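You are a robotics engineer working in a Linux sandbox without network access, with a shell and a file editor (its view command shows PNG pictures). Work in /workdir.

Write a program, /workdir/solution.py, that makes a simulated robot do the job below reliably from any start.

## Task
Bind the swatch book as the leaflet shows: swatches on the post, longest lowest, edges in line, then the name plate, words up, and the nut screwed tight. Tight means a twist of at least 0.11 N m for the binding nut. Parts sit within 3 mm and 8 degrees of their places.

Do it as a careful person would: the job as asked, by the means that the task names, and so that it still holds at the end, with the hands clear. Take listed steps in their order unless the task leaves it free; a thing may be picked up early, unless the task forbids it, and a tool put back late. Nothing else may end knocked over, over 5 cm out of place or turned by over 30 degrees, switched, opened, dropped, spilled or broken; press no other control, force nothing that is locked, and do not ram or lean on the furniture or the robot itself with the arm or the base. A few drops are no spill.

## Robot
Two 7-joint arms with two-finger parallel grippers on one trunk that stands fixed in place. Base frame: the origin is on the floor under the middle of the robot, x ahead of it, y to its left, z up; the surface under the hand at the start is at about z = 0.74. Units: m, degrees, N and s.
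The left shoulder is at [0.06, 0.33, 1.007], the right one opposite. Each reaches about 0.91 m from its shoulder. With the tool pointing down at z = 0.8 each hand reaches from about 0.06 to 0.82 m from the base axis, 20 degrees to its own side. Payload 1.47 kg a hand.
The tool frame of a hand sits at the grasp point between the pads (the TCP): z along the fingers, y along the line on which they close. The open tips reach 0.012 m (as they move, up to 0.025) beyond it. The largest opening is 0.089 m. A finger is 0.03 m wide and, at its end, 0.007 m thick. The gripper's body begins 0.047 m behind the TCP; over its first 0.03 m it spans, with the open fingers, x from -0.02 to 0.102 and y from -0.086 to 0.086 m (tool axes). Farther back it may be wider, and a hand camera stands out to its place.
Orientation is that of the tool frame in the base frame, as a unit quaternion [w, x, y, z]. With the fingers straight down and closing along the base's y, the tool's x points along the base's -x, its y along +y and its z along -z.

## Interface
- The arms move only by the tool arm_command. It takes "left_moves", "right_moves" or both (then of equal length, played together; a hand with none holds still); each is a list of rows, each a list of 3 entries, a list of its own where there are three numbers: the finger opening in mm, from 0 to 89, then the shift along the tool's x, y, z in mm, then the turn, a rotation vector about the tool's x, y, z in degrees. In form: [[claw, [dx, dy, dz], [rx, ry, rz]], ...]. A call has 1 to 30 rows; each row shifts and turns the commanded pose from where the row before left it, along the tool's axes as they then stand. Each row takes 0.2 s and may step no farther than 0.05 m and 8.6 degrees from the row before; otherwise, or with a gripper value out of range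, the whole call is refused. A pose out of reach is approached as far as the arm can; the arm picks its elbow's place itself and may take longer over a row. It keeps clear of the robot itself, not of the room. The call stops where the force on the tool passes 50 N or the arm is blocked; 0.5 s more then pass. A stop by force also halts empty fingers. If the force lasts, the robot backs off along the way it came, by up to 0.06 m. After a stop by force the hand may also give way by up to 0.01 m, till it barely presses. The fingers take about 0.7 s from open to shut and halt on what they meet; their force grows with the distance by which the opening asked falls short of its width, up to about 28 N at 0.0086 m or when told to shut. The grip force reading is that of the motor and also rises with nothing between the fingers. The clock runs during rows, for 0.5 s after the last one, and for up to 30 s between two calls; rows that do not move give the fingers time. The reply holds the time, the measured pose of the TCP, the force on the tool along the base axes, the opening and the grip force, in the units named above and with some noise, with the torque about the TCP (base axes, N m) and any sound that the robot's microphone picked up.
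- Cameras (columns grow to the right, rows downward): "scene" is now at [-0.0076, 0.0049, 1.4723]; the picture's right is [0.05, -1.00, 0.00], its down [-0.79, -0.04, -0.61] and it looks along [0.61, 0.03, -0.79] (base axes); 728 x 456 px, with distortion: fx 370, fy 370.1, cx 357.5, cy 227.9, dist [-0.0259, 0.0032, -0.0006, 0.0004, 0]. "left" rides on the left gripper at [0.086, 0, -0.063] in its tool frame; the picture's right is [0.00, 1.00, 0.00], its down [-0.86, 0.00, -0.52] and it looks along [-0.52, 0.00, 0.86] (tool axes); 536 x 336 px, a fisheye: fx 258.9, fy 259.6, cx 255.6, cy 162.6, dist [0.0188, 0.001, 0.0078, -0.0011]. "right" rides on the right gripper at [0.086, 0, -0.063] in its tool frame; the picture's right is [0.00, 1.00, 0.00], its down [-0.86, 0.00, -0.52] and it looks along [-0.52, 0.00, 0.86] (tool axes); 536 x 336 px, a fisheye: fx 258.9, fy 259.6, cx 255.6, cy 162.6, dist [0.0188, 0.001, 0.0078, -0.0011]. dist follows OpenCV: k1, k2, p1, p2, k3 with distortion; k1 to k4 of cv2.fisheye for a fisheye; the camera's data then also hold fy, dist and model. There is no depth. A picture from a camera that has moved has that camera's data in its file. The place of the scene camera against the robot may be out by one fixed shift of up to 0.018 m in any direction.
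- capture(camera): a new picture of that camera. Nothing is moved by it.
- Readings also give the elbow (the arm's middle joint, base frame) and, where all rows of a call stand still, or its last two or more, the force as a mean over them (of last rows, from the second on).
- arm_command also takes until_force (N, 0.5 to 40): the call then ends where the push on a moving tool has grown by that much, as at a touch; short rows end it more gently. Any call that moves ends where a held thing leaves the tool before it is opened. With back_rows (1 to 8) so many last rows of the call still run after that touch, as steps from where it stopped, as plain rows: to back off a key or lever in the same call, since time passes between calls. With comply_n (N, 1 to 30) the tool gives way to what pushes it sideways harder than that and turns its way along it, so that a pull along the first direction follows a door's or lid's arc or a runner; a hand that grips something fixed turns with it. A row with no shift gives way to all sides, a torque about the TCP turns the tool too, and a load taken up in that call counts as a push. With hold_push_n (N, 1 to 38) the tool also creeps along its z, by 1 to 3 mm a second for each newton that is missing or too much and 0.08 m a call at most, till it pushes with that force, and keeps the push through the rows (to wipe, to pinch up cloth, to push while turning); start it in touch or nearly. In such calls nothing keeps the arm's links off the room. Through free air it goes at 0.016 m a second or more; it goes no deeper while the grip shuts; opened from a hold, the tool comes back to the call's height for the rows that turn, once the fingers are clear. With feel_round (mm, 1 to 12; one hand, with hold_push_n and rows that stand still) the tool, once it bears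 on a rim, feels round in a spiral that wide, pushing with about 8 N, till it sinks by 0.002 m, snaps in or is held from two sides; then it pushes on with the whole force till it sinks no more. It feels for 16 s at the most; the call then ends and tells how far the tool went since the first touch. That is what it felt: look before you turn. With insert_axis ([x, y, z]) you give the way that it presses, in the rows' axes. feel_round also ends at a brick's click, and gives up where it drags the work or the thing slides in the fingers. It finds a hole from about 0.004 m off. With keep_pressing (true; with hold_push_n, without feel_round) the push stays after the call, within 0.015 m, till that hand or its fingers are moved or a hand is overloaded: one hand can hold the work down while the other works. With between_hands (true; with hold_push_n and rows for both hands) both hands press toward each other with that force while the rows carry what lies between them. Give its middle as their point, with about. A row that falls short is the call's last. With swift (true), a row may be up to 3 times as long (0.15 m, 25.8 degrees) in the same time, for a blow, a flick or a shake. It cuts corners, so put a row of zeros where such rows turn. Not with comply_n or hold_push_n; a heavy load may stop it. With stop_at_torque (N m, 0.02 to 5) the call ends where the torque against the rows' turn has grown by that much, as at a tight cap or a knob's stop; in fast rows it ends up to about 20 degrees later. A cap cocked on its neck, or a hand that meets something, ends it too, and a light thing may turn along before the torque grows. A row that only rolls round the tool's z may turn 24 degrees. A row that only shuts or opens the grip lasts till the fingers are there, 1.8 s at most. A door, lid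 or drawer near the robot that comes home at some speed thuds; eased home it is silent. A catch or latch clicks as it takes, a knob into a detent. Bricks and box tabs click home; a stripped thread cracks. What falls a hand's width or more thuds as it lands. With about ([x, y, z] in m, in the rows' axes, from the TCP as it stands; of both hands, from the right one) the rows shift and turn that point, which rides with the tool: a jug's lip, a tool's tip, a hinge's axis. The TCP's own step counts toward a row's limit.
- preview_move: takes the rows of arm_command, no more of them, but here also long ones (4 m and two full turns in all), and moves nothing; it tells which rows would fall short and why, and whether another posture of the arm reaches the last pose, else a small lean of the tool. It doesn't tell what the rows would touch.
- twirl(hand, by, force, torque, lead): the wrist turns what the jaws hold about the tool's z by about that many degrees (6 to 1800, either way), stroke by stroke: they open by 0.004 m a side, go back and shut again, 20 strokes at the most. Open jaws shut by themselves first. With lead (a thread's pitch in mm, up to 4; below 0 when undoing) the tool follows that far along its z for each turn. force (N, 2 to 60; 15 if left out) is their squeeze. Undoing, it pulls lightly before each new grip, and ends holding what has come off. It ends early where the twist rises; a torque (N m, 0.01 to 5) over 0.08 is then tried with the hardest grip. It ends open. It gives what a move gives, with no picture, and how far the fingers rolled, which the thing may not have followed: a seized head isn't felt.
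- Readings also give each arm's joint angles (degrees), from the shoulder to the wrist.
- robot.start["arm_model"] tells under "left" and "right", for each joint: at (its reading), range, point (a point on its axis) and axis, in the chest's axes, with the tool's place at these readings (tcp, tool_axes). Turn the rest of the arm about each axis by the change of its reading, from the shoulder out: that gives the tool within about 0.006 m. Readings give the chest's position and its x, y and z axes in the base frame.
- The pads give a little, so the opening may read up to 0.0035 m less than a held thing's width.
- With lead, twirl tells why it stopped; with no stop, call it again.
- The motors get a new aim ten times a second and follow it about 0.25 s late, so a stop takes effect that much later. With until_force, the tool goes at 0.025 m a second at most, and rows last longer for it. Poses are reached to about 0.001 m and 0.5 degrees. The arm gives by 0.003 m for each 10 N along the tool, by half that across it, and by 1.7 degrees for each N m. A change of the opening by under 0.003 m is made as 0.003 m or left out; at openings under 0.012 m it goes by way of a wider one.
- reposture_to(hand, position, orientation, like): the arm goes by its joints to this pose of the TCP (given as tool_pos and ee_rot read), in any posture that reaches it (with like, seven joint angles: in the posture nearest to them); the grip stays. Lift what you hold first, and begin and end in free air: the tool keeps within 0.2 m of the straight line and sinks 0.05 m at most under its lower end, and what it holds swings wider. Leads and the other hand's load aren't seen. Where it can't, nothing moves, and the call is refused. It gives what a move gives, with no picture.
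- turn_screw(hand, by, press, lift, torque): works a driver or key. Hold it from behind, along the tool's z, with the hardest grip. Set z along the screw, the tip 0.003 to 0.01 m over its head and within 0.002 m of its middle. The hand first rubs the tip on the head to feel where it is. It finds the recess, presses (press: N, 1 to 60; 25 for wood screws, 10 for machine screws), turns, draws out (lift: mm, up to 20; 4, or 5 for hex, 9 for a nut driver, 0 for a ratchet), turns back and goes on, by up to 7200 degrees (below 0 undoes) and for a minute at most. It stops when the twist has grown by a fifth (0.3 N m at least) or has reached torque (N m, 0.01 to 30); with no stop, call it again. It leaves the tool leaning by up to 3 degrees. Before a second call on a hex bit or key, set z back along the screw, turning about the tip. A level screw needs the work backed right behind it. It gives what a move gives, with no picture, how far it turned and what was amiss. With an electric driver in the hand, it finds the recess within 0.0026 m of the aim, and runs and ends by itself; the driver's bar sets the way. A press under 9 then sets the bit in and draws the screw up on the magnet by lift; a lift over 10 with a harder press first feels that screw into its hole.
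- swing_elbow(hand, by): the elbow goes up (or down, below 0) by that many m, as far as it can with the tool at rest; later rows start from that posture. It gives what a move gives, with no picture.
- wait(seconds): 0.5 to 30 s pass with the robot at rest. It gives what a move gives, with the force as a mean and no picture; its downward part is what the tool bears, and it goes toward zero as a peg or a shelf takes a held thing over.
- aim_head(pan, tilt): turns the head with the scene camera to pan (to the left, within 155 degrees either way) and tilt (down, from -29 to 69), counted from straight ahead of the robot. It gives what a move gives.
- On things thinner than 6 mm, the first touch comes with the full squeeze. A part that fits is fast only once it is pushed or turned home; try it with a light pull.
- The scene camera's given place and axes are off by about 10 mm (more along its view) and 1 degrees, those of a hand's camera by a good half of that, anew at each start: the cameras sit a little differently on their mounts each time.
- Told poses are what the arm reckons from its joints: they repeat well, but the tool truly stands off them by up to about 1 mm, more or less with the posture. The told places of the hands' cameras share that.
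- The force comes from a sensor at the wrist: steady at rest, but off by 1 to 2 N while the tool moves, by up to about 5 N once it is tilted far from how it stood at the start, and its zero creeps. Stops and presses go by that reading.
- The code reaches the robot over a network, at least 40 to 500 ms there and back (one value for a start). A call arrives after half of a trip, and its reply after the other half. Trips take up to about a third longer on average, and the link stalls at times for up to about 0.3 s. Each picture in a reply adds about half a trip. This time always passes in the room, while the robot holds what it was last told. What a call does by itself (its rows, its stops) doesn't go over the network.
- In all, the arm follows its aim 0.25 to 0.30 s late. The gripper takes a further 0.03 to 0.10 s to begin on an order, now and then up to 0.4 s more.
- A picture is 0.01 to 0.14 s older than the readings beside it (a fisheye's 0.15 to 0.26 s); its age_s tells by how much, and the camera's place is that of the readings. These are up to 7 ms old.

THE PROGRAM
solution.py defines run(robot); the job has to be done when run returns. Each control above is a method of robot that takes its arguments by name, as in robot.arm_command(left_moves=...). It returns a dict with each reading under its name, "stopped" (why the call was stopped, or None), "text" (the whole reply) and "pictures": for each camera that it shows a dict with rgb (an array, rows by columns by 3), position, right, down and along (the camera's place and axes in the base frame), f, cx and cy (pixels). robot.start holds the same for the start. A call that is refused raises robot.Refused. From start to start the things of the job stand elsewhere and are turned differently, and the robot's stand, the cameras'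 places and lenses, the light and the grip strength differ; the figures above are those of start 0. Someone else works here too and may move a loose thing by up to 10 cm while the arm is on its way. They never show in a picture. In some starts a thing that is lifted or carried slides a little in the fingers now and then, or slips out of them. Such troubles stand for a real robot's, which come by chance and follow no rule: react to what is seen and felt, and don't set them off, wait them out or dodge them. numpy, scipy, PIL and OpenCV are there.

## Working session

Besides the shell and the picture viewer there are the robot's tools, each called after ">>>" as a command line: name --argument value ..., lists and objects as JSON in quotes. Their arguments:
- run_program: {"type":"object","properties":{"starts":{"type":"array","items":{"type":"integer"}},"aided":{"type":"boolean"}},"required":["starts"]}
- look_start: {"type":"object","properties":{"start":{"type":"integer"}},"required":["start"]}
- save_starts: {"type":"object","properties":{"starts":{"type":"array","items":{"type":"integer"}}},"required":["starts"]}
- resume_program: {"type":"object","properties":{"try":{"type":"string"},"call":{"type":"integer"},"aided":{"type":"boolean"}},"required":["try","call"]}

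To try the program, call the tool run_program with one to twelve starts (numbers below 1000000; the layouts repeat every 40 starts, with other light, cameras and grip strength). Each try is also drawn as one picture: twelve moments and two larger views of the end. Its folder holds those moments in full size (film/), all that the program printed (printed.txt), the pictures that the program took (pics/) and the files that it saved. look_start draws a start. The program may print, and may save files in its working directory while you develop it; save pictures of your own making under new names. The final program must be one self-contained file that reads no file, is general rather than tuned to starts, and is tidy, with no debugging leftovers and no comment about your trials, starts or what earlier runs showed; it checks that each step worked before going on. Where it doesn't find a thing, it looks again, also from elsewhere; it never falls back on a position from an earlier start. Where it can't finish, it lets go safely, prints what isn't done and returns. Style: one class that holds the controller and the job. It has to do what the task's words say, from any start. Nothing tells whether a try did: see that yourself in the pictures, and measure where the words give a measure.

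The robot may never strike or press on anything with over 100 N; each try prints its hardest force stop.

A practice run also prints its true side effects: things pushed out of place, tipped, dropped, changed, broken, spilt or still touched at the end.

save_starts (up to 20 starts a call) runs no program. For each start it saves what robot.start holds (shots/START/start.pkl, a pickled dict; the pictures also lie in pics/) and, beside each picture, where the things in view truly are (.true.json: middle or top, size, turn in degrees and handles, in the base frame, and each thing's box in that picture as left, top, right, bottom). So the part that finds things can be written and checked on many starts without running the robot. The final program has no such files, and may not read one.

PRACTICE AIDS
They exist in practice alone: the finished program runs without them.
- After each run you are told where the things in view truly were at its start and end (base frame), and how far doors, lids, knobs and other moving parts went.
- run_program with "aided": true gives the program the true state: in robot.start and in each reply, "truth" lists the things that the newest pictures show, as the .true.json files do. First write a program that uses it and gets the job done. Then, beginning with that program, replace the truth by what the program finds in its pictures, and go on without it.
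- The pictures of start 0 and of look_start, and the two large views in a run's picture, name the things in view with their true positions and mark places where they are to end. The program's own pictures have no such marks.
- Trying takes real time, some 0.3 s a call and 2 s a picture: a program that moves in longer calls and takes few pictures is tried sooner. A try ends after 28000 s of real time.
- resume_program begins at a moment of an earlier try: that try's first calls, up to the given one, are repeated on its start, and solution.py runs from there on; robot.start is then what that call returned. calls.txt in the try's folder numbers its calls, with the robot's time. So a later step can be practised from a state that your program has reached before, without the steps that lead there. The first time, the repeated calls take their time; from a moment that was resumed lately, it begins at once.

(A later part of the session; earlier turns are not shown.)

View /workdir/v/a.png

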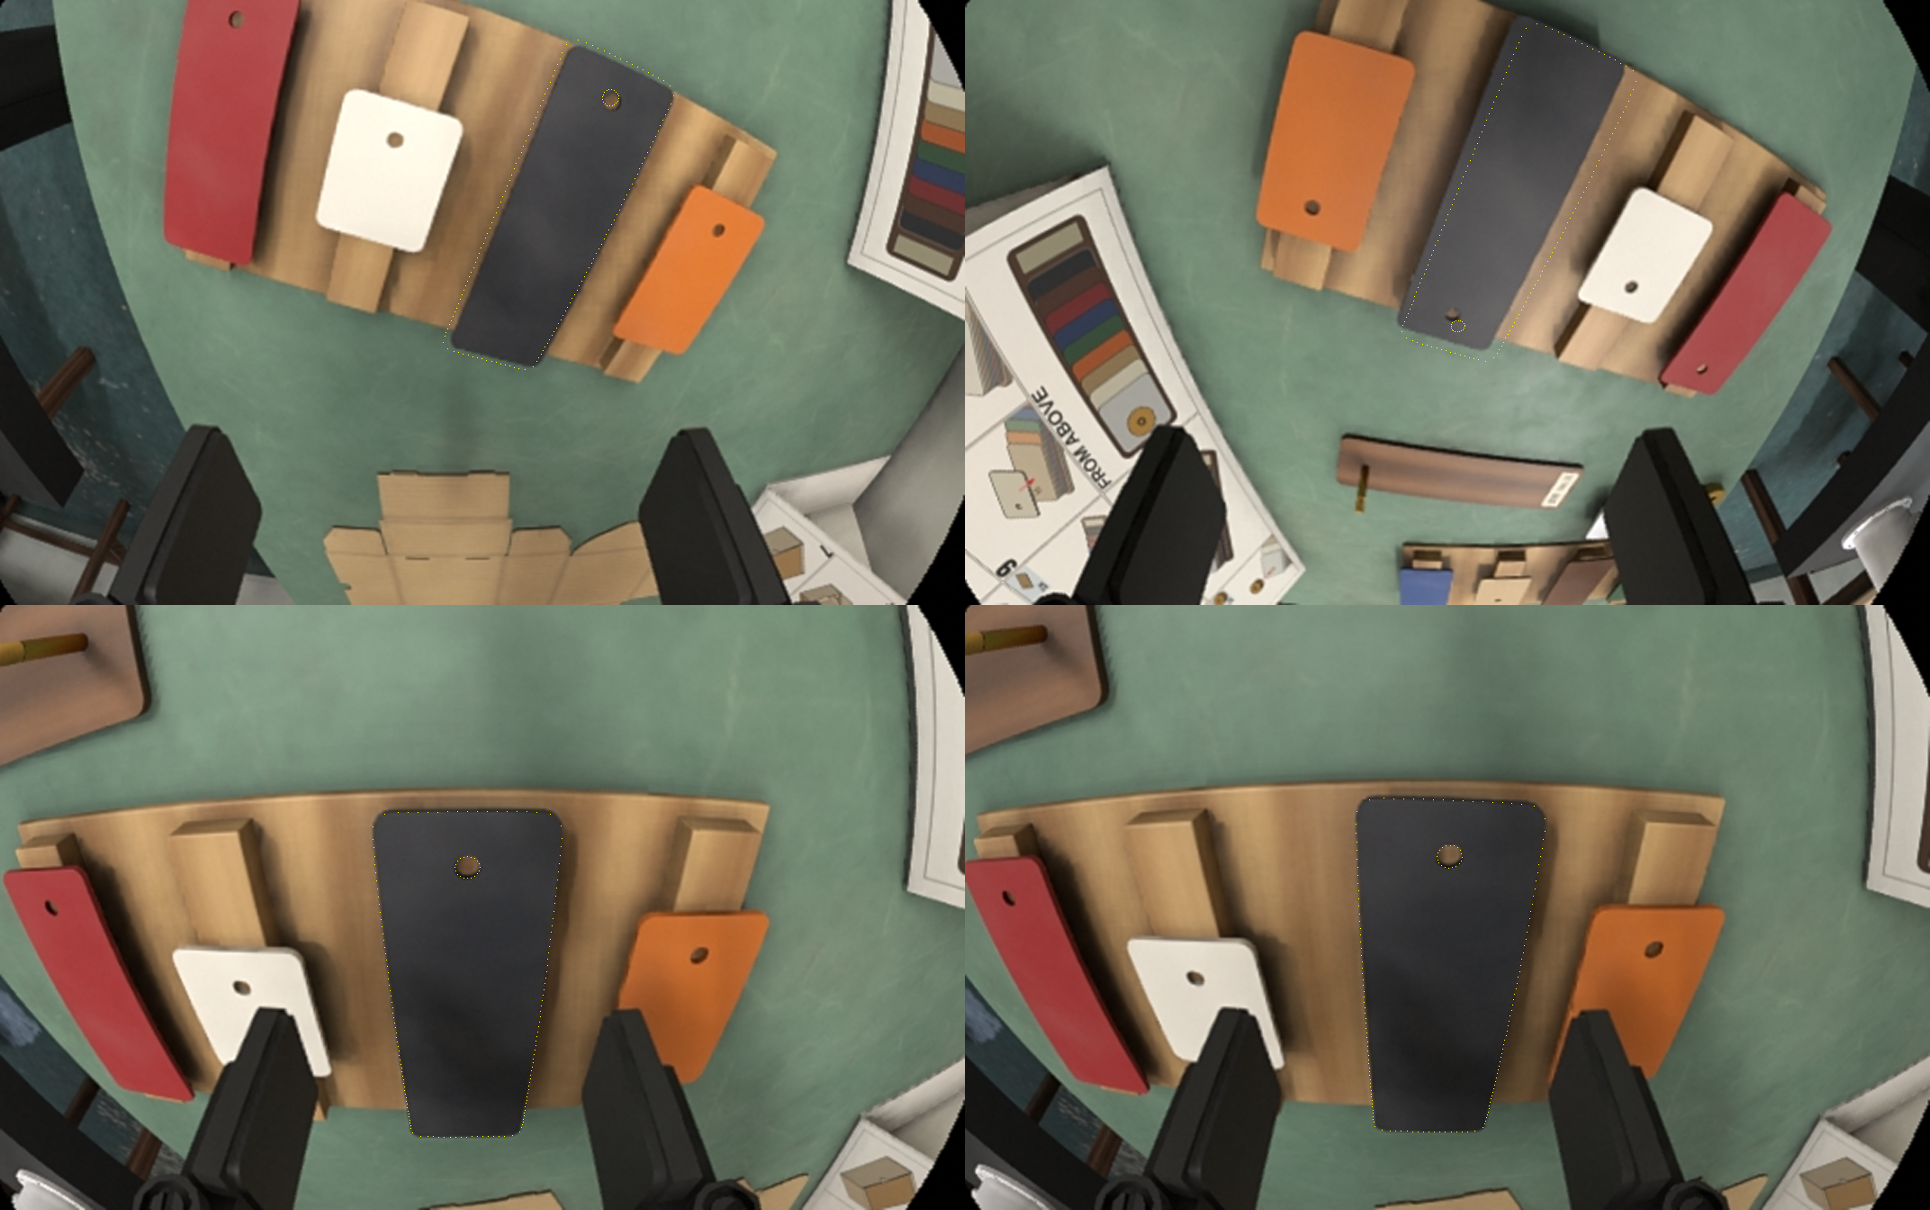

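```bash
cd /workdir && wc -l src/*.py && cat src/10_head.py src/20_arm.py
```

```text
  162 src/10_head.py
  168 src/20_arm.py
  334 src/30_eye.py
  193 src/40_survey.py
  381 src/50_job.py
 1238 total
"""Bind the leather swatch book: swatches on the post, longest lowest, then name plate and nut.

All lengths are in m and all angles in degrees. A pose is a 4 x 4 matrix in the base frame.
A part's own frame lies on its top face in the middle of its hole (the board's: at the foot
of its post), with x toward the near end and z up. The direction of x is its heading.
"""
import itertools
from types import SimpleNamespace as Record

import cv2
import numpy as np
from scipy import ndimage
from scipy.spatial.transform import Rotation


def shape(name, length, colour, width=0.05, thick=0.0029, end=0.016, corner=0.006,
          hole=0.0067, top=0.0198, grip=0.025, shiny=False):
    """A flat part. end and grip: from its hole to its near end and back to where it is gripped;
    top: its height where it is laid out."""
    return Record(name=name, length=length, colour=np.array(colour, float), width=width, thick=thick,
                  end=end, corner=corner, hole=hole, top=top, grip=grip, shiny=shiny)


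SWATCHES = [
    shape("black swatch", 0.154, (52, 52, 52)),
    shape("brown swatch", 0.141, (110, 76, 57)),
    shape("red swatch", 0.128, (132, 50, 48)),
    shape("blue swatch", 0.115, (64, 82, 125)),
    shape("green swatch", 0.102, (78, 108, 80)),
    shape("orange swatch", 0.089, (190, 107, 49)),
    shape("tan swatch", 0.076, (187, 160, 120)),
    shape("white swatch", 0.063, (203, 196, 179)),
]
PLATE = shape("name plate", 0.049, (177, 179, 174), thick=0.004, grip=0.015, shiny=True)
NUT = shape("binding nut", 0.0245, (158, 124, 55), width=0.0245, thick=0.0127, end=0.01225,
            corner=0.01225, hole=0.0062, top=0.0127, grip=0, shiny=True)
BOARD = shape("back board", 0.179, (105, 81, 61), width=0.058, thick=0.005, end=0.02,
              hole=0, top=0.005, grip=0.045)
LABEL = shape("label", 0.014, (215, 210, 190), width=0.047, thick=0, end=-0.143, corner=0.001, hole=0)
POST = Record(top=0.044, pitch=0.001, colour=np.array((190, 150, 60.0)))
REST = shape("share of a swatch rest", 0.157, (0, 0, 0), width=0.08, end=0.0785)
LAYERS = SWATCHES + [PLATE]
PARTS = LAYERS + [NUT, BOARD]
TIGHT = 0.11             # N m

HANDS = {"left": 1, "right": -1}
# How far the finger tips stand beyond the TCP, by the opening.
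TIP_REACH = ((0, 0.023, 0.03, 0.05, 0.06, 0.07, 0.089),
             (0.0244, 0.0252, 0.025, 0.0229, 0.0212, 0.0189, 0.0124))
WIDE_OPEN = 0.089
CARRY_HEIGHT = 0.06      # of the finger tips over the table: clear of the post
FACE_DOWN = np.diag([1.0, -1, -1, 1])
STILL = np.zeros((2, 3))


def frame(position=(0, 0, 0), turn=(0, 0, 0)):
    """The pose with this position and this rotation vector."""
    pose = np.eye(4)
    pose[:3, :3] = Rotation.from_rotvec(turn, degrees=True).as_matrix()
    pose[:3, 3] = position
    return pose


def level(position, heading):
    return frame(position, (0, 0, heading))


def apply(pose, points):
    return np.asarray(points) @ pose[:3, :3].T + pose[:3, 3]


def raised(pose, by):
    return frame((0, 0, by)) @ pose


def turn_of(pose):
    return Rotation.from_matrix(pose[:3, :3]).as_rotvec(degrees=True)


def split(pose):
    """The heading of an upright pose, and the rotation vector that tilts it."""
    axis = np.cross((0, 0, 1), pose[:3, 2])
    tilt = np.degrees(axis * np.arccos(np.clip(pose[2, 2], -1, 1)) / (np.linalg.norm(axis) + 1e-12))
    x = frame(turn=-tilt)[:3, :3] @ pose[:3, 0]
    return np.degrees(np.arctan2(x[1], x[0])), tilt


def heading_of(pose):
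    return split(pose)[0]


def tilt_of(pose):
    return np.linalg.norm(split(pose)[1])


def wrap(angle):
    return (angle + 180) % 360 - 180


def apart(a, b):
    """The distance of two poses, seen from above."""
    return np.linalg.norm(a[:2, 3] - b[:2, 3])


def middle(part, pose):
    return apply(pose, (part.end - part.length / 2, 0, 0))


def footprint(part, margin=0.0):
    """Points all over a part's top face, in its own frame."""
    xs = np.linspace(part.end - part.length - margin, part.end + margin, 2 + int(part.length / 0.015))
    return np.array([(x, y, 0) for x in xs for y in np.linspace(-1, 1, 5) * (part.width / 2 + margin)])


def finger_room(part, grip):
    """Points that the open fingers cover beside a part, so far behind its hole."""
    return np.array([(x - grip, side * (part.width / 2 + y), 0)
                     for x in (-0.015, 0, 0.015) for y in (0.007, 0.015) for side in (1, -1)])


def tip_reach(opening):
    return np.interp(opening, *TIP_REACH)


def finger_tips(tool, opening):
    """The two inner corners of each finger's tip."""
    return apply(tool, [[(x, side * opening / 2, tip_reach(opening)) for x in (-0.015, 0.015)] for side in (1, -1)])


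def other_hand(hand):
    return "left" if hand == "right" else "right"


def adjust(errors, values, weight, scale, rounds=4):
    """Least squares that disregard errors far over scale, for values expected within about 1."""
    unit = np.eye(len(values))
    for _ in range(rounds):
        error = errors(values)
        slopes = np.column_stack([(errors(values + 1e-3 * step) - error) / 1e-3 for step in unit])
        trust = weight / (1 + (error / scale) ** 2)
        values = values - np.linalg.solve(slopes.T @ (trust[:, None] * slopes) + unit,
                                          slopes.T @ (trust * error) + values)
    return values


class SwatchBookBinder:
    def __init__(self, robot):
        self.robot = robot
        self.state = robot.start
        self.arms = {hand: self.measure_arm(hand) for hand in HANDS}
        self.claw = {hand: self.opening(hand) for hand in HANDS}
        self.mount = {hand: self.told_mount(hand) for hand in HANDS}
        self.table = {hand: 0.74 for hand in HANDS}     # as each arm reckons it
        self.table_colour = {}
        self.fixtures = []                              # outlines of the rests and the block
        self.area = None                                # outline of the table's part that is in use
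        self.places = {}                                # part name -> pose where last seen
        self.held = {hand: None for hand in HANDS}
        self.book_place = None                          # where the board was found to lie well
        self.stacked = 0                                # parts on the post
        self.misses = 0                                 # failed grasps of the present part

    # ------------------------------------------------------------------ arms

    def measure_arm(self, hand):
        """The shoulder's place and the lengths that decide how far the hand reaches."""
        model = self.robot.start["arm_model"][hand]
        joints, tcp = np.array(model["point"]), np.array(model["tcp"])
        along = np.array(model["tool_axes"])[2]
        hand_length = (tcp - joints[5]) @ along
        return Record(
            shoulder=joints[1] + self.robot.start["chest position"],
            length=np.linalg.norm(joints[3] - joints[1]) + np.linalg.norm(joints[5] - joints[3]),
            hand_length=hand_length,
            wrist_offset=np.linalg.norm(tcp - joints[5] - hand_length * along),
            wrist_sense=-np.sign(np.dot(model["axis"][6], along)))

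    def tool(self, hand):
        pose = frame(self.state[hand + "_tool_pos"])
        pose[:3, :3] = Rotation.from_quat(np.roll(self.state[hand + "_ee_rot"], -1)).as_matrix()
        return pose

    def opening(self, hand):
        return self.state[hand + "_gripper_width"]

    def spare_reach(self, hand, tool):
        """How much farther than this pose the arm could stretch."""
        arm, along = self.arms[hand], tool[:3, 2]
        span = tool[:3, 3] - arm.hand_length * along - arm.shoulder
        across = np.linalg.norm(span - (span @ along) * along) - arm.wrist_offset
        return arm.length - np.hypot(across, span @ along)

    def bearing(self, hand, pose):
        """The direction from the shoulder to a pose, seen from above."""
        x, y = pose[:2, 3] - self.arms[hand].shoulder[:2]
        return np.degrees(np.arctan2(y, x))

    def nearest_hand(self, pose):
        return "left" if pose[1, 3] > 0 else "right"

    def within_reach(self, hand, tool, point, axis=None):
        """The tool leant about a point, and about an axis if given, till the arm reaches it."""
        outward = -level((0, 0, 0), self.bearing(hand, tool))[:3, 1]
        axis = outward if axis is None else axis * np.copysign(1, axis @ outward)
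        for lean in np.arange(0, 40, 0.5):
            leant = frame(point, axis * lean) @ frame(-point) @ tool
            if self.spare_reach(hand, leant) > 0.012:
                return leant
        raise RuntimeError(f"the {hand} hand cannot reach {np.round(point, 2)}")

    def wrist_turn(self, hand, goal):
        """The change of heading to the goal, the way round that the wrist's range allows."""
        start, sense = self.tool(hand), self.arms[hand].wrist_sense
        turn = wrap(heading_of(goal @ FACE_DOWN) - heading_of(start @ FACE_DOWN))
        swing = wrap(self.bearing(hand, goal) - self.bearing(hand, start))
        wrist = self.state[hand + "_joint angles"][6] + sense * (turn - swing)
        if abs(wrist) > 180 and abs(turn - swing) > 5:
            turn -= 360 * sense * np.sign(wrist)
        return turn

    def send(self, hand, rows, **stops):
        """Play rows of (shift, turn); True if they ran to their end."""
        claw = float(min(89, 1000 * self.claw[hand]))
        rows = [[claw, [1000 * float(v) for v in shift], [float(v) for v in turn]]
                for shift, turn in rows]
        for first in range(0, len(rows), 30):
            self.state = self.robot.arm_command(**{hand + "_moves": rows[first:first + 30]}, **stops)
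            if self.state["stopped"]:
                return False
        return True

    def move(self, hand, goal, step=0.035, still=0, **stops):
        """Go straight to the goal, then stand still for so many rows; False if stopped."""
        start = self.tool(hand)
        heading, tilt = split(start @ FACE_DOWN)
        turn, more_tilt = self.wrist_turn(hand, goal), split(goal @ FACE_DOWN)[1] - tilt
        way = goal[:3, 3] - start[:3, 3]
        count = int(max(np.linalg.norm(way) / step, np.hypot(turn, np.linalg.norm(more_tilt)) / 8)) + 1
        poses = [frame(start[:3, 3] + t * way, tilt + t * more_tilt)
                 @ level((0, 0, 0), heading + t * turn) @ FACE_DOWN
                 for t in np.linspace(0, 1, count + 1)]
        steps = [np.linalg.inv(a) @ b for a, b in zip(poses, poses[1:])] + [np.eye(4)] * still
        return self.send(hand, [(s[:3, 3], turn_of(s)) for s in steps], **stops)

    def shift(self, hand, way, step=0.035, still=0, **stops):
        """Shift the commanded pose by a vector in the base frame; False if stopped."""
        count = int(np.linalg.norm(way) / step) + 1
        part = self.tool(hand)[:3, :3].T @ way / count
        return self.send(hand, [(part, np.zeros(3))] * count + [STILL] * still, **stops)

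    def set_claw(self, hand, opening):
        self.claw[hand] = opening
        return self.send(hand, [STILL] * 2)

    def miss(self, hand, goal):
        """How far the tool stands from the goal: distance and angle."""
        error = np.linalg.inv(goal) @ self.tool(hand)
        return np.linalg.norm(error[:3, 3]), np.linalg.norm(turn_of(error))

    def settle(self, hand, goal, point=(0, 0, 0)):
        """Come down to the goal, and again from a corrected place if a point of the tool misses.

        The joints' play stays the same only while the arm keeps moving the same way.
        """
        run_up = np.array([0, 0, 0.008])
        free = self.move(hand, raised(goal, run_up[2]))
        for attempt in range(4):
            free = free and self.shift(hand, -run_up, step=0.004, still=1)
            error = apply(goal, point) - apply(self.tool(hand), point)
            if not free or np.linalg.norm(error[:2]) < 0.00045 or attempt == 3:
                return free
            free = self.shift(hand, run_up + 0.8 * error)

    def lower(self, hand, by, force=3, step=0.004):
        """Go straight down, gently; False if the hand or what it holds touched something."""
        return self.shift(hand, (0, 0, -by), step=step, until_force=force)

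    def reposture(self, hand, goal):
        """Go to the goal by the joints, with the elbow up."""
        bearing, side = self.bearing(hand, goal), HANDS[hand]
        wrist = self.arms[hand].wrist_sense * wrap(heading_of(goal @ FACE_DOWN) - bearing)
        quaternion = np.roll(Rotation.from_matrix(goal[:3, :3]).as_quat(), 1)
        self.state = self.robot.reposture_to(
            hand=hand, position=goal[:3, 3].tolist(), orientation=quaternion.tolist(),
            like=[float(-side * bearing), 10, 0, 105, 0, 65, float(wrist)])

    def carrying_height(self, hand):
        """Of the TCP, so that the hand passes over the post, or the held board over the rests."""
        board = self.held[hand] and self.held[hand].part is BOARD
        return self.table[hand] + tip_reach(self.opening(hand)) + (0.03 if board else CARRY_HEIGHT)

    def rise(self, hand):
        """Lift the hand straight up to the carrying height."""
        short = self.carrying_height(hand) - self.tool(hand)[2, 3]
        return short < 0.003 or self.shift(hand, (0, 0, short), step=0.02)

    def travel(self, hand, goal, still=2):
        """Go to the goal over everything on the table; False if a held part slipped out."""
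        other = other_hand(hand)
        if HANDS[other] * (self.tool(other)[1, 3] - goal[1, 3]) < 0.3:
            self.park(other)
        above = raised(goal, max(0, self.carrying_height(hand) - goal[2, 3]))
        ways = [above] if above[2, 3] - goal[2, 3] < 0.002 else [above, goal]
        free = self.rise(hand) and all(
            self.move(hand, pose, still=still * (pose is ways[-1])) for pose in ways)
        if not free and self.held[hand] and not self.is_holding(hand):
            return False
        distance, angle = self.miss(hand, goal)
        if distance > 0.005 or angle > 2:
            self.rise(hand)
            self.reposture(hand, raised(above, 0.05))
            self.move(hand, goal, still=still)
            distance, angle = self.miss(hand, goal)
            if distance > 0.005 or angle > 2:
                raise RuntimeError(f"the {hand} hand did not get to {np.round(goal[:3, 3], 3)}")
        return True

    def park(self, hand):
        heading = heading_of(self.tool(hand) @ FACE_DOWN)
        goal = level((0.45, 0.46 * HANDS[hand], self.table[hand] + 0.2), np.clip(heading, -120, 120))
        self.rise(hand)
        self.move(hand, goal @ FACE_DOWN, step=0.045)
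        if abs(self.state[hand + "_joint angles"][2]) > 30 and not self.held[hand]:
            self.reposture(hand, goal @ FACE_DOWN)

    def is_holding(self, hand):
        """Whether the fingers, asked to shut further, stand on the held part."""
        self.set_claw(hand, self.claw[hand])
        return abs(self.opening(hand) - self.held[hand].part.width) < 0.0025
```

```bash
cd /workdir && cat src/30_eye.py
```

```text
    # --------------------------------------------------------------- cameras

    def told_mount(self, hand):
        """The camera's pose in the tool frame, as the robot tells it."""
        picture = self.state["pictures"][hand]
        camera = frame(picture["position"])
        axes = np.column_stack([picture[axis] for axis in ("right", "down", "along")])
        camera[:3, :3] = Rotation.from_matrix(axes).as_matrix()
        return np.linalg.inv(self.tool(hand)) @ camera

    def look(self, hand):
        """A picture of the hand's camera, with a mask of what the hand itself leaves free."""
        return self.make_view(hand, self.robot.capture(camera=hand)["pictures"][hand])

    def make_view(self, hand, picture):
        view = Record(hand=hand, lens=picture, tool=self.tool(hand),
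                      rgb=picture["rgb"].astype(np.float32))
        view.free = np.zeros(view.rgb.shape[:2], np.float32)
        view.free[2:-12, 2:-2] = 1
        rows, columns = np.indices(view.free.shape)
        view.free[np.hypot(columns - picture["cx"], rows - picture["cy"]) > 1.08 * picture["f"]] = 0
        half, tip = self.opening(hand) / 2, tip_reach(self.opening(hand))
        for side in (1, -1):
            for thick, front, back in ((0.009, -0.001, 0.014), (0.015, 0.012, 0.04), (0.05, 0.036, 0.07)):
                self.hide(view, apply(view.tool, [(x, side * y, tip - z) for x in (-0.017, 0, 0.017)
                                                  for y in (half - 0.001, half + thick)
                                                  for z in (front, back)]))
        return view

    def hide(self, view, points):
        """Take what these points span out of the view's mask."""
        hull = cv2.convexHull(np.round(self.project(view, points)).astype(np.int32))
        cv2.fillConvexPoly(view.free, hull, 0)

    def camera(self, view):
        return view.tool @ self.mount[view.hand]

    def project(self, view, points, camera=None):
        """The pixels at which the fisheye shows points of the base frame."""
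        camera = self.camera(view) if camera is None else camera
        local, lens = (points - camera[:3, 3]) @ camera[:3, :3], view.lens
        radius = np.maximum(np.hypot(local[..., 0], local[..., 1]), 1e-9)
        angle = np.arctan2(radius, local[..., 2])
        scale = angle * np.polyval([*lens["dist"][3::-1], 1], np.minimum(angle, 1.4) ** 2) / radius
        return local[..., :2] * scale[..., None] * (lens["f"], lens["fy"]) + (lens["cx"], lens["cy"])

    @staticmethod
    def sample(image, pixels):
        grid = pixels.astype(np.float32).reshape(len(pixels), -1, 2)
        values = cv2.remap(image, grid[..., 0], grid[..., 1], cv2.INTER_LINEAR)
        return values.reshape(pixels.shape[:-1] + image.shape[2:])

    def colours(self, view, points):
        """The colours seen at these points, and which of them are in free view."""
        pixels = self.project(view, points)
        return self.sample(view.rgb, pixels), self.sample(view.free, pixels) > 0.99

    def top_view(self, view, centre, radius, cell):
        """A square of the level plane through centre: rows along x, columns along y."""
        steps = np.arange(-round(radius / cell), round(radius / cell) + 1) * cell
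        points = np.stack(np.meshgrid(steps, steps, [0], indexing="ij"), -1)[:, :, 0] + centre
        return (points, *self.colours(view, points))

    @staticmethod
    def tint(rgb):
        """Two hues and the brightness, on a scale on which light and shade only add."""
        red, green, blue = np.moveaxis(np.log(rgb + 12), -1, 0)
        return np.stack([red - green, blue - green, (red + green + blue) / 3], -1)

    def likeness(self, rgb, colour, hue=0.11, light=0.45):
        """From 0 to 1: how well colours agree with a given one."""
        difference = (self.tint(rgb) - self.tint(colour)) / (hue, hue, light)
        return np.exp(-0.5 * (difference ** 2).sum(-1))

    def part_likeness(self, rgb, part):
        return self.likeness(rgb, part.colour, *((0.16, 0.8) if part.shiny else ()))

    def table_likeness(self, rgb, hand):
        return self.likeness(rgb, self.table_colour[hand], hue=0.07, light=0.6)

    def learn_table_colour(self, view):
        """The table's colour is the commonest one in the middle of the work space."""
        _, rgb, free = self.top_view(view, (0.6, 0, self.table[view.hand]), 0.24, 0.008)
        rgb = rgb[free]
        votes = self.likeness(rgb[None], rgb[::10, None], hue=0.03, light=0.3)
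        self.table_colour[view.hand] = np.median(rgb[votes[votes.sum(1).argmax()] > 0.3], axis=0)

    # -------------------------------------------------------------- outlines

    def outline(self, part):
        """Points on a part's top edges, their normals, and which edge each is on (4: the hole).

        The label stands in for the board's far edge, which it outshines.
        """
        x, y = part.length / 2 - part.corner, part.width / 2 - part.corner
        rim = []
        for edge, (a, b) in enumerate((((x, -y), (x, y)), ((x, y), (-x, y)),
                                       ((-x, y), (-x, -y)), ((-x, -y), (x, -y)))):
            count = int(np.hypot(a[0] - b[0], a[1] - b[1]) / 0.0025)
            rim += [(np.add(a, np.subtract(b, a) * (i + 0.5) / count), 90 * edge, edge)
                    for i in range(count)]
            arc = 2 if count else 8
            rim += [(np.array(b), 90 * (edge + (i + 0.5) / arc), (edge + 2 * i // arc) % 4)
                    for i in range(arc)]
        centres, angles, edges = (np.array(column) for column in zip(*rim))
        normals = np.column_stack([np.cos(np.radians(angles)), np.sin(np.radians(angles)), 0 * angles])
        points = np.column_stack([centres + (part.end - part.length / 2, 0), 0 * angles])
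        points += part.corner * normals
        if part.hole:
            angles = np.arange(20) * np.pi / 10
            ring = np.column_stack([np.cos(angles), np.sin(angles), 0 * angles])
            points, normals = np.vstack([points, ring * part.hole / 2]), np.vstack([normals, -ring])
            edges = np.append(edges, [4] * 20)
        if part is BOARD:
            label, kept = self.outline(LABEL), points[:, 0] > LABEL.end - LABEL.length
            points, normals = np.vstack([points[kept], label[0]]), np.vstack([normals[kept], label[1]])
            edges = np.append(edges[kept], [2] * len(label[2]))
        return points, normals, edges

    def find_edges(self, view, part, pose, span):
        """Across each point of the outline, the sharpest change of colour within span pixels."""
        points, normals, edges = self.outline(part)
        eye = apply(np.linalg.inv(pose), self.camera(view)[:3, 3])
        label = (edges == 2) & (part is BOARD)
        wall = np.outer((((eye - points) * normals).sum(1) > 0) & ~label, (0, 0, part.thick))

        def pixels(of):
            return self.project(view, apply(pose, of))

        along = pixels(points + 1e-4 * np.cross((0, 0, 1), normals)) - pixels(points)
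        along /= np.linalg.norm(along, axis=1, keepdims=True)
        across = along[:, ::-1] * (-1, 1)
        wall_width = abs(((pixels(points - wall) - pixels(points)) * across).sum(1))
        if part.colour.max() < 60:      # a dark part's side wall cannot be told from its face
            points = points - wall
        expected = pixels(points)
        offsets = np.arange(-span - 1.5, span + 1.6, 0.5)
        grid = (expected[:, None, None] + offsets[:, None, None] * across[:, None, None]
                + np.array([-1, 0, 1])[:, None] * along[:, None, None])
        profile = self.sample(view.rgb, grid).mean(2)
        change = np.linalg.norm(profile[:, 3:] - profile[:, :-3], axis=2)
        before, peak, after = change[:, :-2], change[:, 1:-1], change[:, 2:]
        offsets = offsets[1:-4] + 0.75
        colour = np.where(label[:, None], LABEL.colour, part.colour)[:, None]
        own = 0.2 + self.likeness(profile[:, :-5], colour, hue=0.16, light=0.8)
        merit = own * peak * (peak >= before) * (peak >= after) * np.exp(-(offsets / span) ** 2)
        best = np.arange(len(points)), merit.argmax(1)
        bend = np.minimum(before[best] - 2 * peak[best] + after[best], -1e-3)
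        offset = offsets[best[1]] + 0.25 * np.clip((before[best] - after[best]) / bend, -1, 1)
        seen = self.sample(view.free, grid[:, [0, len(offsets) // 2, -1], 1]).min(1) > 0.99
        sharp = (merit[best] > 0) * np.clip(peak[best] / 8 - 0.75, 0, 1)
        return Record(points=points, edges=edges, across=across, seen=seen, sharp=sharp,
                      pixels=expected + offset[:, None] * across, offset=offset, wall=wall_width,
                      weight=seen * sharp / (1 + (wall_width / 2) ** 2))

    def edge_errors(self, view, pose, found, camera=None):
        """By how many pixels a part at this pose misses the edges found."""
        pixels = self.project(view, apply(pose, found.points), camera)
        return ((pixels - found.pixels) * found.across).sum(1)

    def fit(self, view, part, pose, place=0.004, height=0.0, tilt=0.0, turn=10.0):
        """Fit a part's outline to the picture, from a pose that may be off by about so much."""
        leeway = np.array([place, place, height, tilt, tilt, turn * (part is not NUT)]) + 1e-9
        widest = place * view.lens["f"] / np.linalg.norm(pose[:3, 3] - self.camera(view)[:3, 3])
        spans = [max(2, round(widest * share)) for share in (1, 0.7, 0.45, 0.25, 0)]
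        change = np.zeros(6)

        def changed(by):
            return pose @ frame(*np.split(by * leeway, 2))

        for span in spans:
            found = self.find_edges(view, part, changed(change), span)
            change = adjust(lambda by: self.edge_errors(view, changed(by), found),
                            change, found.weight, span / 4)
        return changed(change)

    def support(self, view, part, pose, edges=range(4)):
        """From 0 to 1: how well the picture shows these edges of the part there."""
        found = self.find_edges(view, part, pose, 2)
        hits = found.sharp * (abs(found.offset) < 1 + found.wall / 2)
        sides = [hits[found.seen & (found.edges == edge)] for edge in edges]
        return np.mean([side.sum() / max(len(side), 3) for side in sides])

    def face_likeness(self, view, part, pose):
        """How well the top face has the part's colour."""
        rgb, free = self.colours(view, apply(pose, footprint(part, -0.004)))
        return self.part_likeness(rgb[free], part).mean() if free.any() else 0

    def hole_contrast(self, view, part, pose):
        """How much the place of the hole stands out from the face round it."""
        angles = np.arange(12) * np.pi / 6
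        rings = np.multiply.outer((0.001, 0.002, 0.003, 0.0055),
                                  np.column_stack([np.cos(angles), np.sin(angles), 0 * angles]))
        rgb, free = self.colours(view, apply(pose, rings))
        return np.linalg.norm(rgb[:3] - np.median(rgb[3], axis=0), axis=2).mean() if free.all() else None

    def layer_height(self, count):
        """Of the top of so many layers over the board's face."""
        return sum(part.thick for part in LAYERS[:count])

    def book_likeness(self, view, pose):
        """How well the label and each layer's free strip show their colours where they belong."""
        strips = [(LABEL.end - LABEL.length + 0.003, 0, LABEL.colour)]
        strips += [(part.end - part.length + 0.004, self.layer_height(i + 1), part.colour)
                   for i, part in enumerate(LAYERS[:self.stacked])]
        scores = []
        for x, z, colour in strips:
            rgb, free = self.colours(view, apply(pose, [(x, y, z) for y in np.linspace(-0.02, 0.02, 9)]))
            scores.append(np.mean(self.likeness(rgb, colour, hue=0.14, light=0.6) * free))
        return np.array(scores)

    @staticmethod
    def turned_over(part, pose):
        """The poses that give the same outline as this one."""
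        centre = frame((part.end - part.length / 2, 0, 0))
        step = 90 if abs(part.length - part.width) < 0.005 else 180
        return [pose @ centre @ level((0, 0, 0), turn) @ np.linalg.inv(centre)
                for turn in range(0, 360, step)]

    def turn_hole_first(self, view, part, pose):
        """Of the poses with the same outline, the one that has the hole (or the post) right."""
        poses = self.turned_over(part, pose)
        if part is BOARD:
            return max(poses, key=lambda option: self.book_likeness(view, option).sum())
        return max(poses, key=lambda option: self.hole_contrast(view, part, option) or 8)

    def candidates(self, view, part, centre, radius, headings):
        """Level poses round centre at which a top view looks like the part, best first."""
        cell = 0.001 if part is NUT else 0.002
        points, rgb, free = self.top_view(view, centre, radius + 0.6 * part.length, cell)
        rgb = cv2.GaussianBlur(rgb, (0, 0), 0.6)
        table = self.table_likeness(rgb, view.hand)
        inside = free * (1 - table if part is BOARD else self.part_likeness(rgb, part))
        slopes = [slope * free[..., None] for slope in np.gradient(self.tint(rgb) * (1.5, 1.5, 1), axis=(0, 1))]
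        length, width, size = round(part.length / cell), round(part.width / cell), len(rgb)

        def mean(image, rows, columns, down=0, right=0):
            return np.roll(cv2.blur(image, (columns, rows)), (-down, -right), (0, 1))

        found = []
        for heading in headings:
            cos, sin = np.cos(np.radians(heading)), np.sin(np.radians(heading))
            ends = (np.linalg.norm(cos * slopes[0] + sin * slopes[1], axis=2)
                    - np.linalg.norm(cos * slopes[1] - sin * slopes[0], axis=2)) / 0.05
            maps = np.dstack([np.clip(ends, 0, 1), np.clip(-ends, 0, 1), inside, table]).astype(np.float32)
            warp = cv2.getRotationMatrix2D((size // 2, size // 2), -float(heading), 1)
            ends, sides, face, around = cv2.split(cv2.warpAffine(maps, warp, (size, size)))
            ends, sides = cv2.dilate(ends, np.ones((3, 1))), cv2.dilate(sides, np.ones((1, 3)))
            score = sum(mean(ends, 1, width * 2 // 3, sign * length // 2, 0)
                        + mean(sides, length * 2 // 3, 1, 0, sign * width // 2) for sign in (1, -1)) / 4
            score *= mean(face, *((length - 4, width - 4) if part is not NUT else (17, 17)))
            if part is BOARD or part is NUT:
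                score *= 0.25 + sum(mean(around, 3, width, sign * (length // 2 + 6), 0)
                                    + mean(around, length, 3, 0, sign * (width // 2 + 6))
                                    for sign in (1, -1)) * 0.75 / 4
            for _ in range(2):
                _, best, _, (column, row) = cv2.minMaxLoc(score)
                cv2.circle(score, (column, row), width // 2, 0, -1)
                offset = (row - size // 2) * cell + part.length / 2 - part.end, (column - size // 2) * cell, 0
                found.append((best, level(centre, heading) @ frame(offset)))
        found.sort(key=lambda item: -item[0])
        distinct = []
        for score, pose in found:
            if score > 0.1 and all(np.linalg.norm(middle(part, pose) - middle(part, other)) > 0.01
                                   for _, other in distinct):
                distinct.append((score, pose))
        return distinct[:3]

    def is_shown(self, view, part, pose):
        """Whether the view shows the part there. Light parts stand out, so more is asked of them."""
        if part is BOARD:
            strips = self.book_likeness(view, pose)
            face = strips.mean() if self.stacked else self.face_likeness(view, part, pose)
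            return self.support(view, part, pose) > 0.6 and strips[0] > 0.4 and face > 0.25
        return self.support(view, part, pose) > (0.92 if part.colour.max() > 150 else 0.7)

    def find(self, view, part, centre, radius, headings=None, slack=0.003):
        """The part's pose if it shows within radius of centre (its top's middle), else None."""
        if headings is None or part is NUT:
            headings = [0] if part is NUT else range(0, 180, 4)
        best, best_score = None, 0
        for score, pose in self.candidates(view, part, centre, radius, headings):
            pose = self.fit(view, part, self.turn_hole_first(view, part, pose), height=slack)
            pose = self.turn_hole_first(view, part, pose)
            score *= self.support(view, part, pose) ** 2
            if score > best_score and abs(pose[2, 3] - centre[2]) < 2 * slack + 0.002 and self.is_shown(view, part, pose):
                best, best_score = pose, score
        return best

    def find_post(self, view, near):
        """The top of the post, seen from straight above as the middle of rings; None if unseen."""
        cell = 0.00015
        points, rgb, free = self.top_view(view, near, 0.009, cell)
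        radii = np.hypot(*np.mgrid[-30:31, -30:31]) * cell
        rings = [np.exp(-((radii - radius) / 0.0002) ** 2) for radius in np.arange(0.0015, 0.0037, 0.0003)]
        means = np.array([cv2.filter2D(rgb, -1, ring / ring.sum()) for ring in rings])
        contrast = np.sqrt((np.diff(means, axis=0) ** 2).sum((0, 3)))
        brass = self.likeness(cv2.blur(rgb, (17, 17)), POST.colour, hue=0.25, light=1.0)
        merit = contrast * (brass > 0.4) * ndimage.binary_erosion(free, iterations=24)
        best = np.unravel_index(merit.argmax(), merit.shape)
        self.note("post", 1000 * (points[best] - near)[:2], merit[best], brass[best], rgb[best])  #D
        return points[best] if merit[best] > 12 else None

    def find_layer(self, view, book, index):
        """The pose of a layer on the post, and how well the view shows it."""
        part, pose = LAYERS[index], raised(book, self.layer_height(index + 1))
        turns = np.degrees(0.0015 / part.length) * np.arange(-25, 26)
        pose = max((pose @ level((0, 0, 0), turn) for turn in sorted(turns, key=abs)),
                   key=lambda option: self.support(view, part, option))
        pose = self.fit(view, part, pose, place=0.001)
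        return pose, self.support(view, part, pose)

    def layer_turn(self, view, book, index):
        """How far a layer in the stack is turned about the post, by its free end, and how well that shows."""
        part, pose = LAYERS[index], raised(book, self.layer_height(index + 1))
        free_end = part.end - part.length + (0.03 if part is PLATE else 0.012)

        def shown(turn):
            found = self.find_edges(view, part, pose @ level((0, 0, 0), turn), 2)
            hits = found.sharp * np.exp(-found.offset ** 2)
            return hits[found.seen & (found.points[:, 0] < free_end)].sum() / (found.points[:, 0] < free_end).sum()

        turn = max(sorted(np.degrees(0.0005 / part.length) * np.arange(-20, 21), key=abs), key=shown)
        return turn, shown(turn)

    def find_nut(self, view):
        """The pose of the nut on the post; None if it does not show there."""
        book = self.places[BOARD.name]
        down = self.layer_height(len(LAYERS)) + NUT.thick
        poses = [self.fit(view, NUT, raised(book, down + gap), place=0.003, height=0.002) for gap in (0, 0.003, 0.006)]
        pose = max(poses, key=lambda option: self.support(view, NUT, option, range(5)))
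        self.note("nut", 1000 * (pose - raised(book, down))[:3, 3], np.array([self.support(view, NUT, pose, [e]) for e in range(5)]), self.face_likeness(view, NUT, pose))  #D
        shown = self.support(view, NUT, pose) > 0.55 and self.face_likeness(view, NUT, pose) > 0.2
        return pose if shown and apart(pose, book) < 0.004 else None
```

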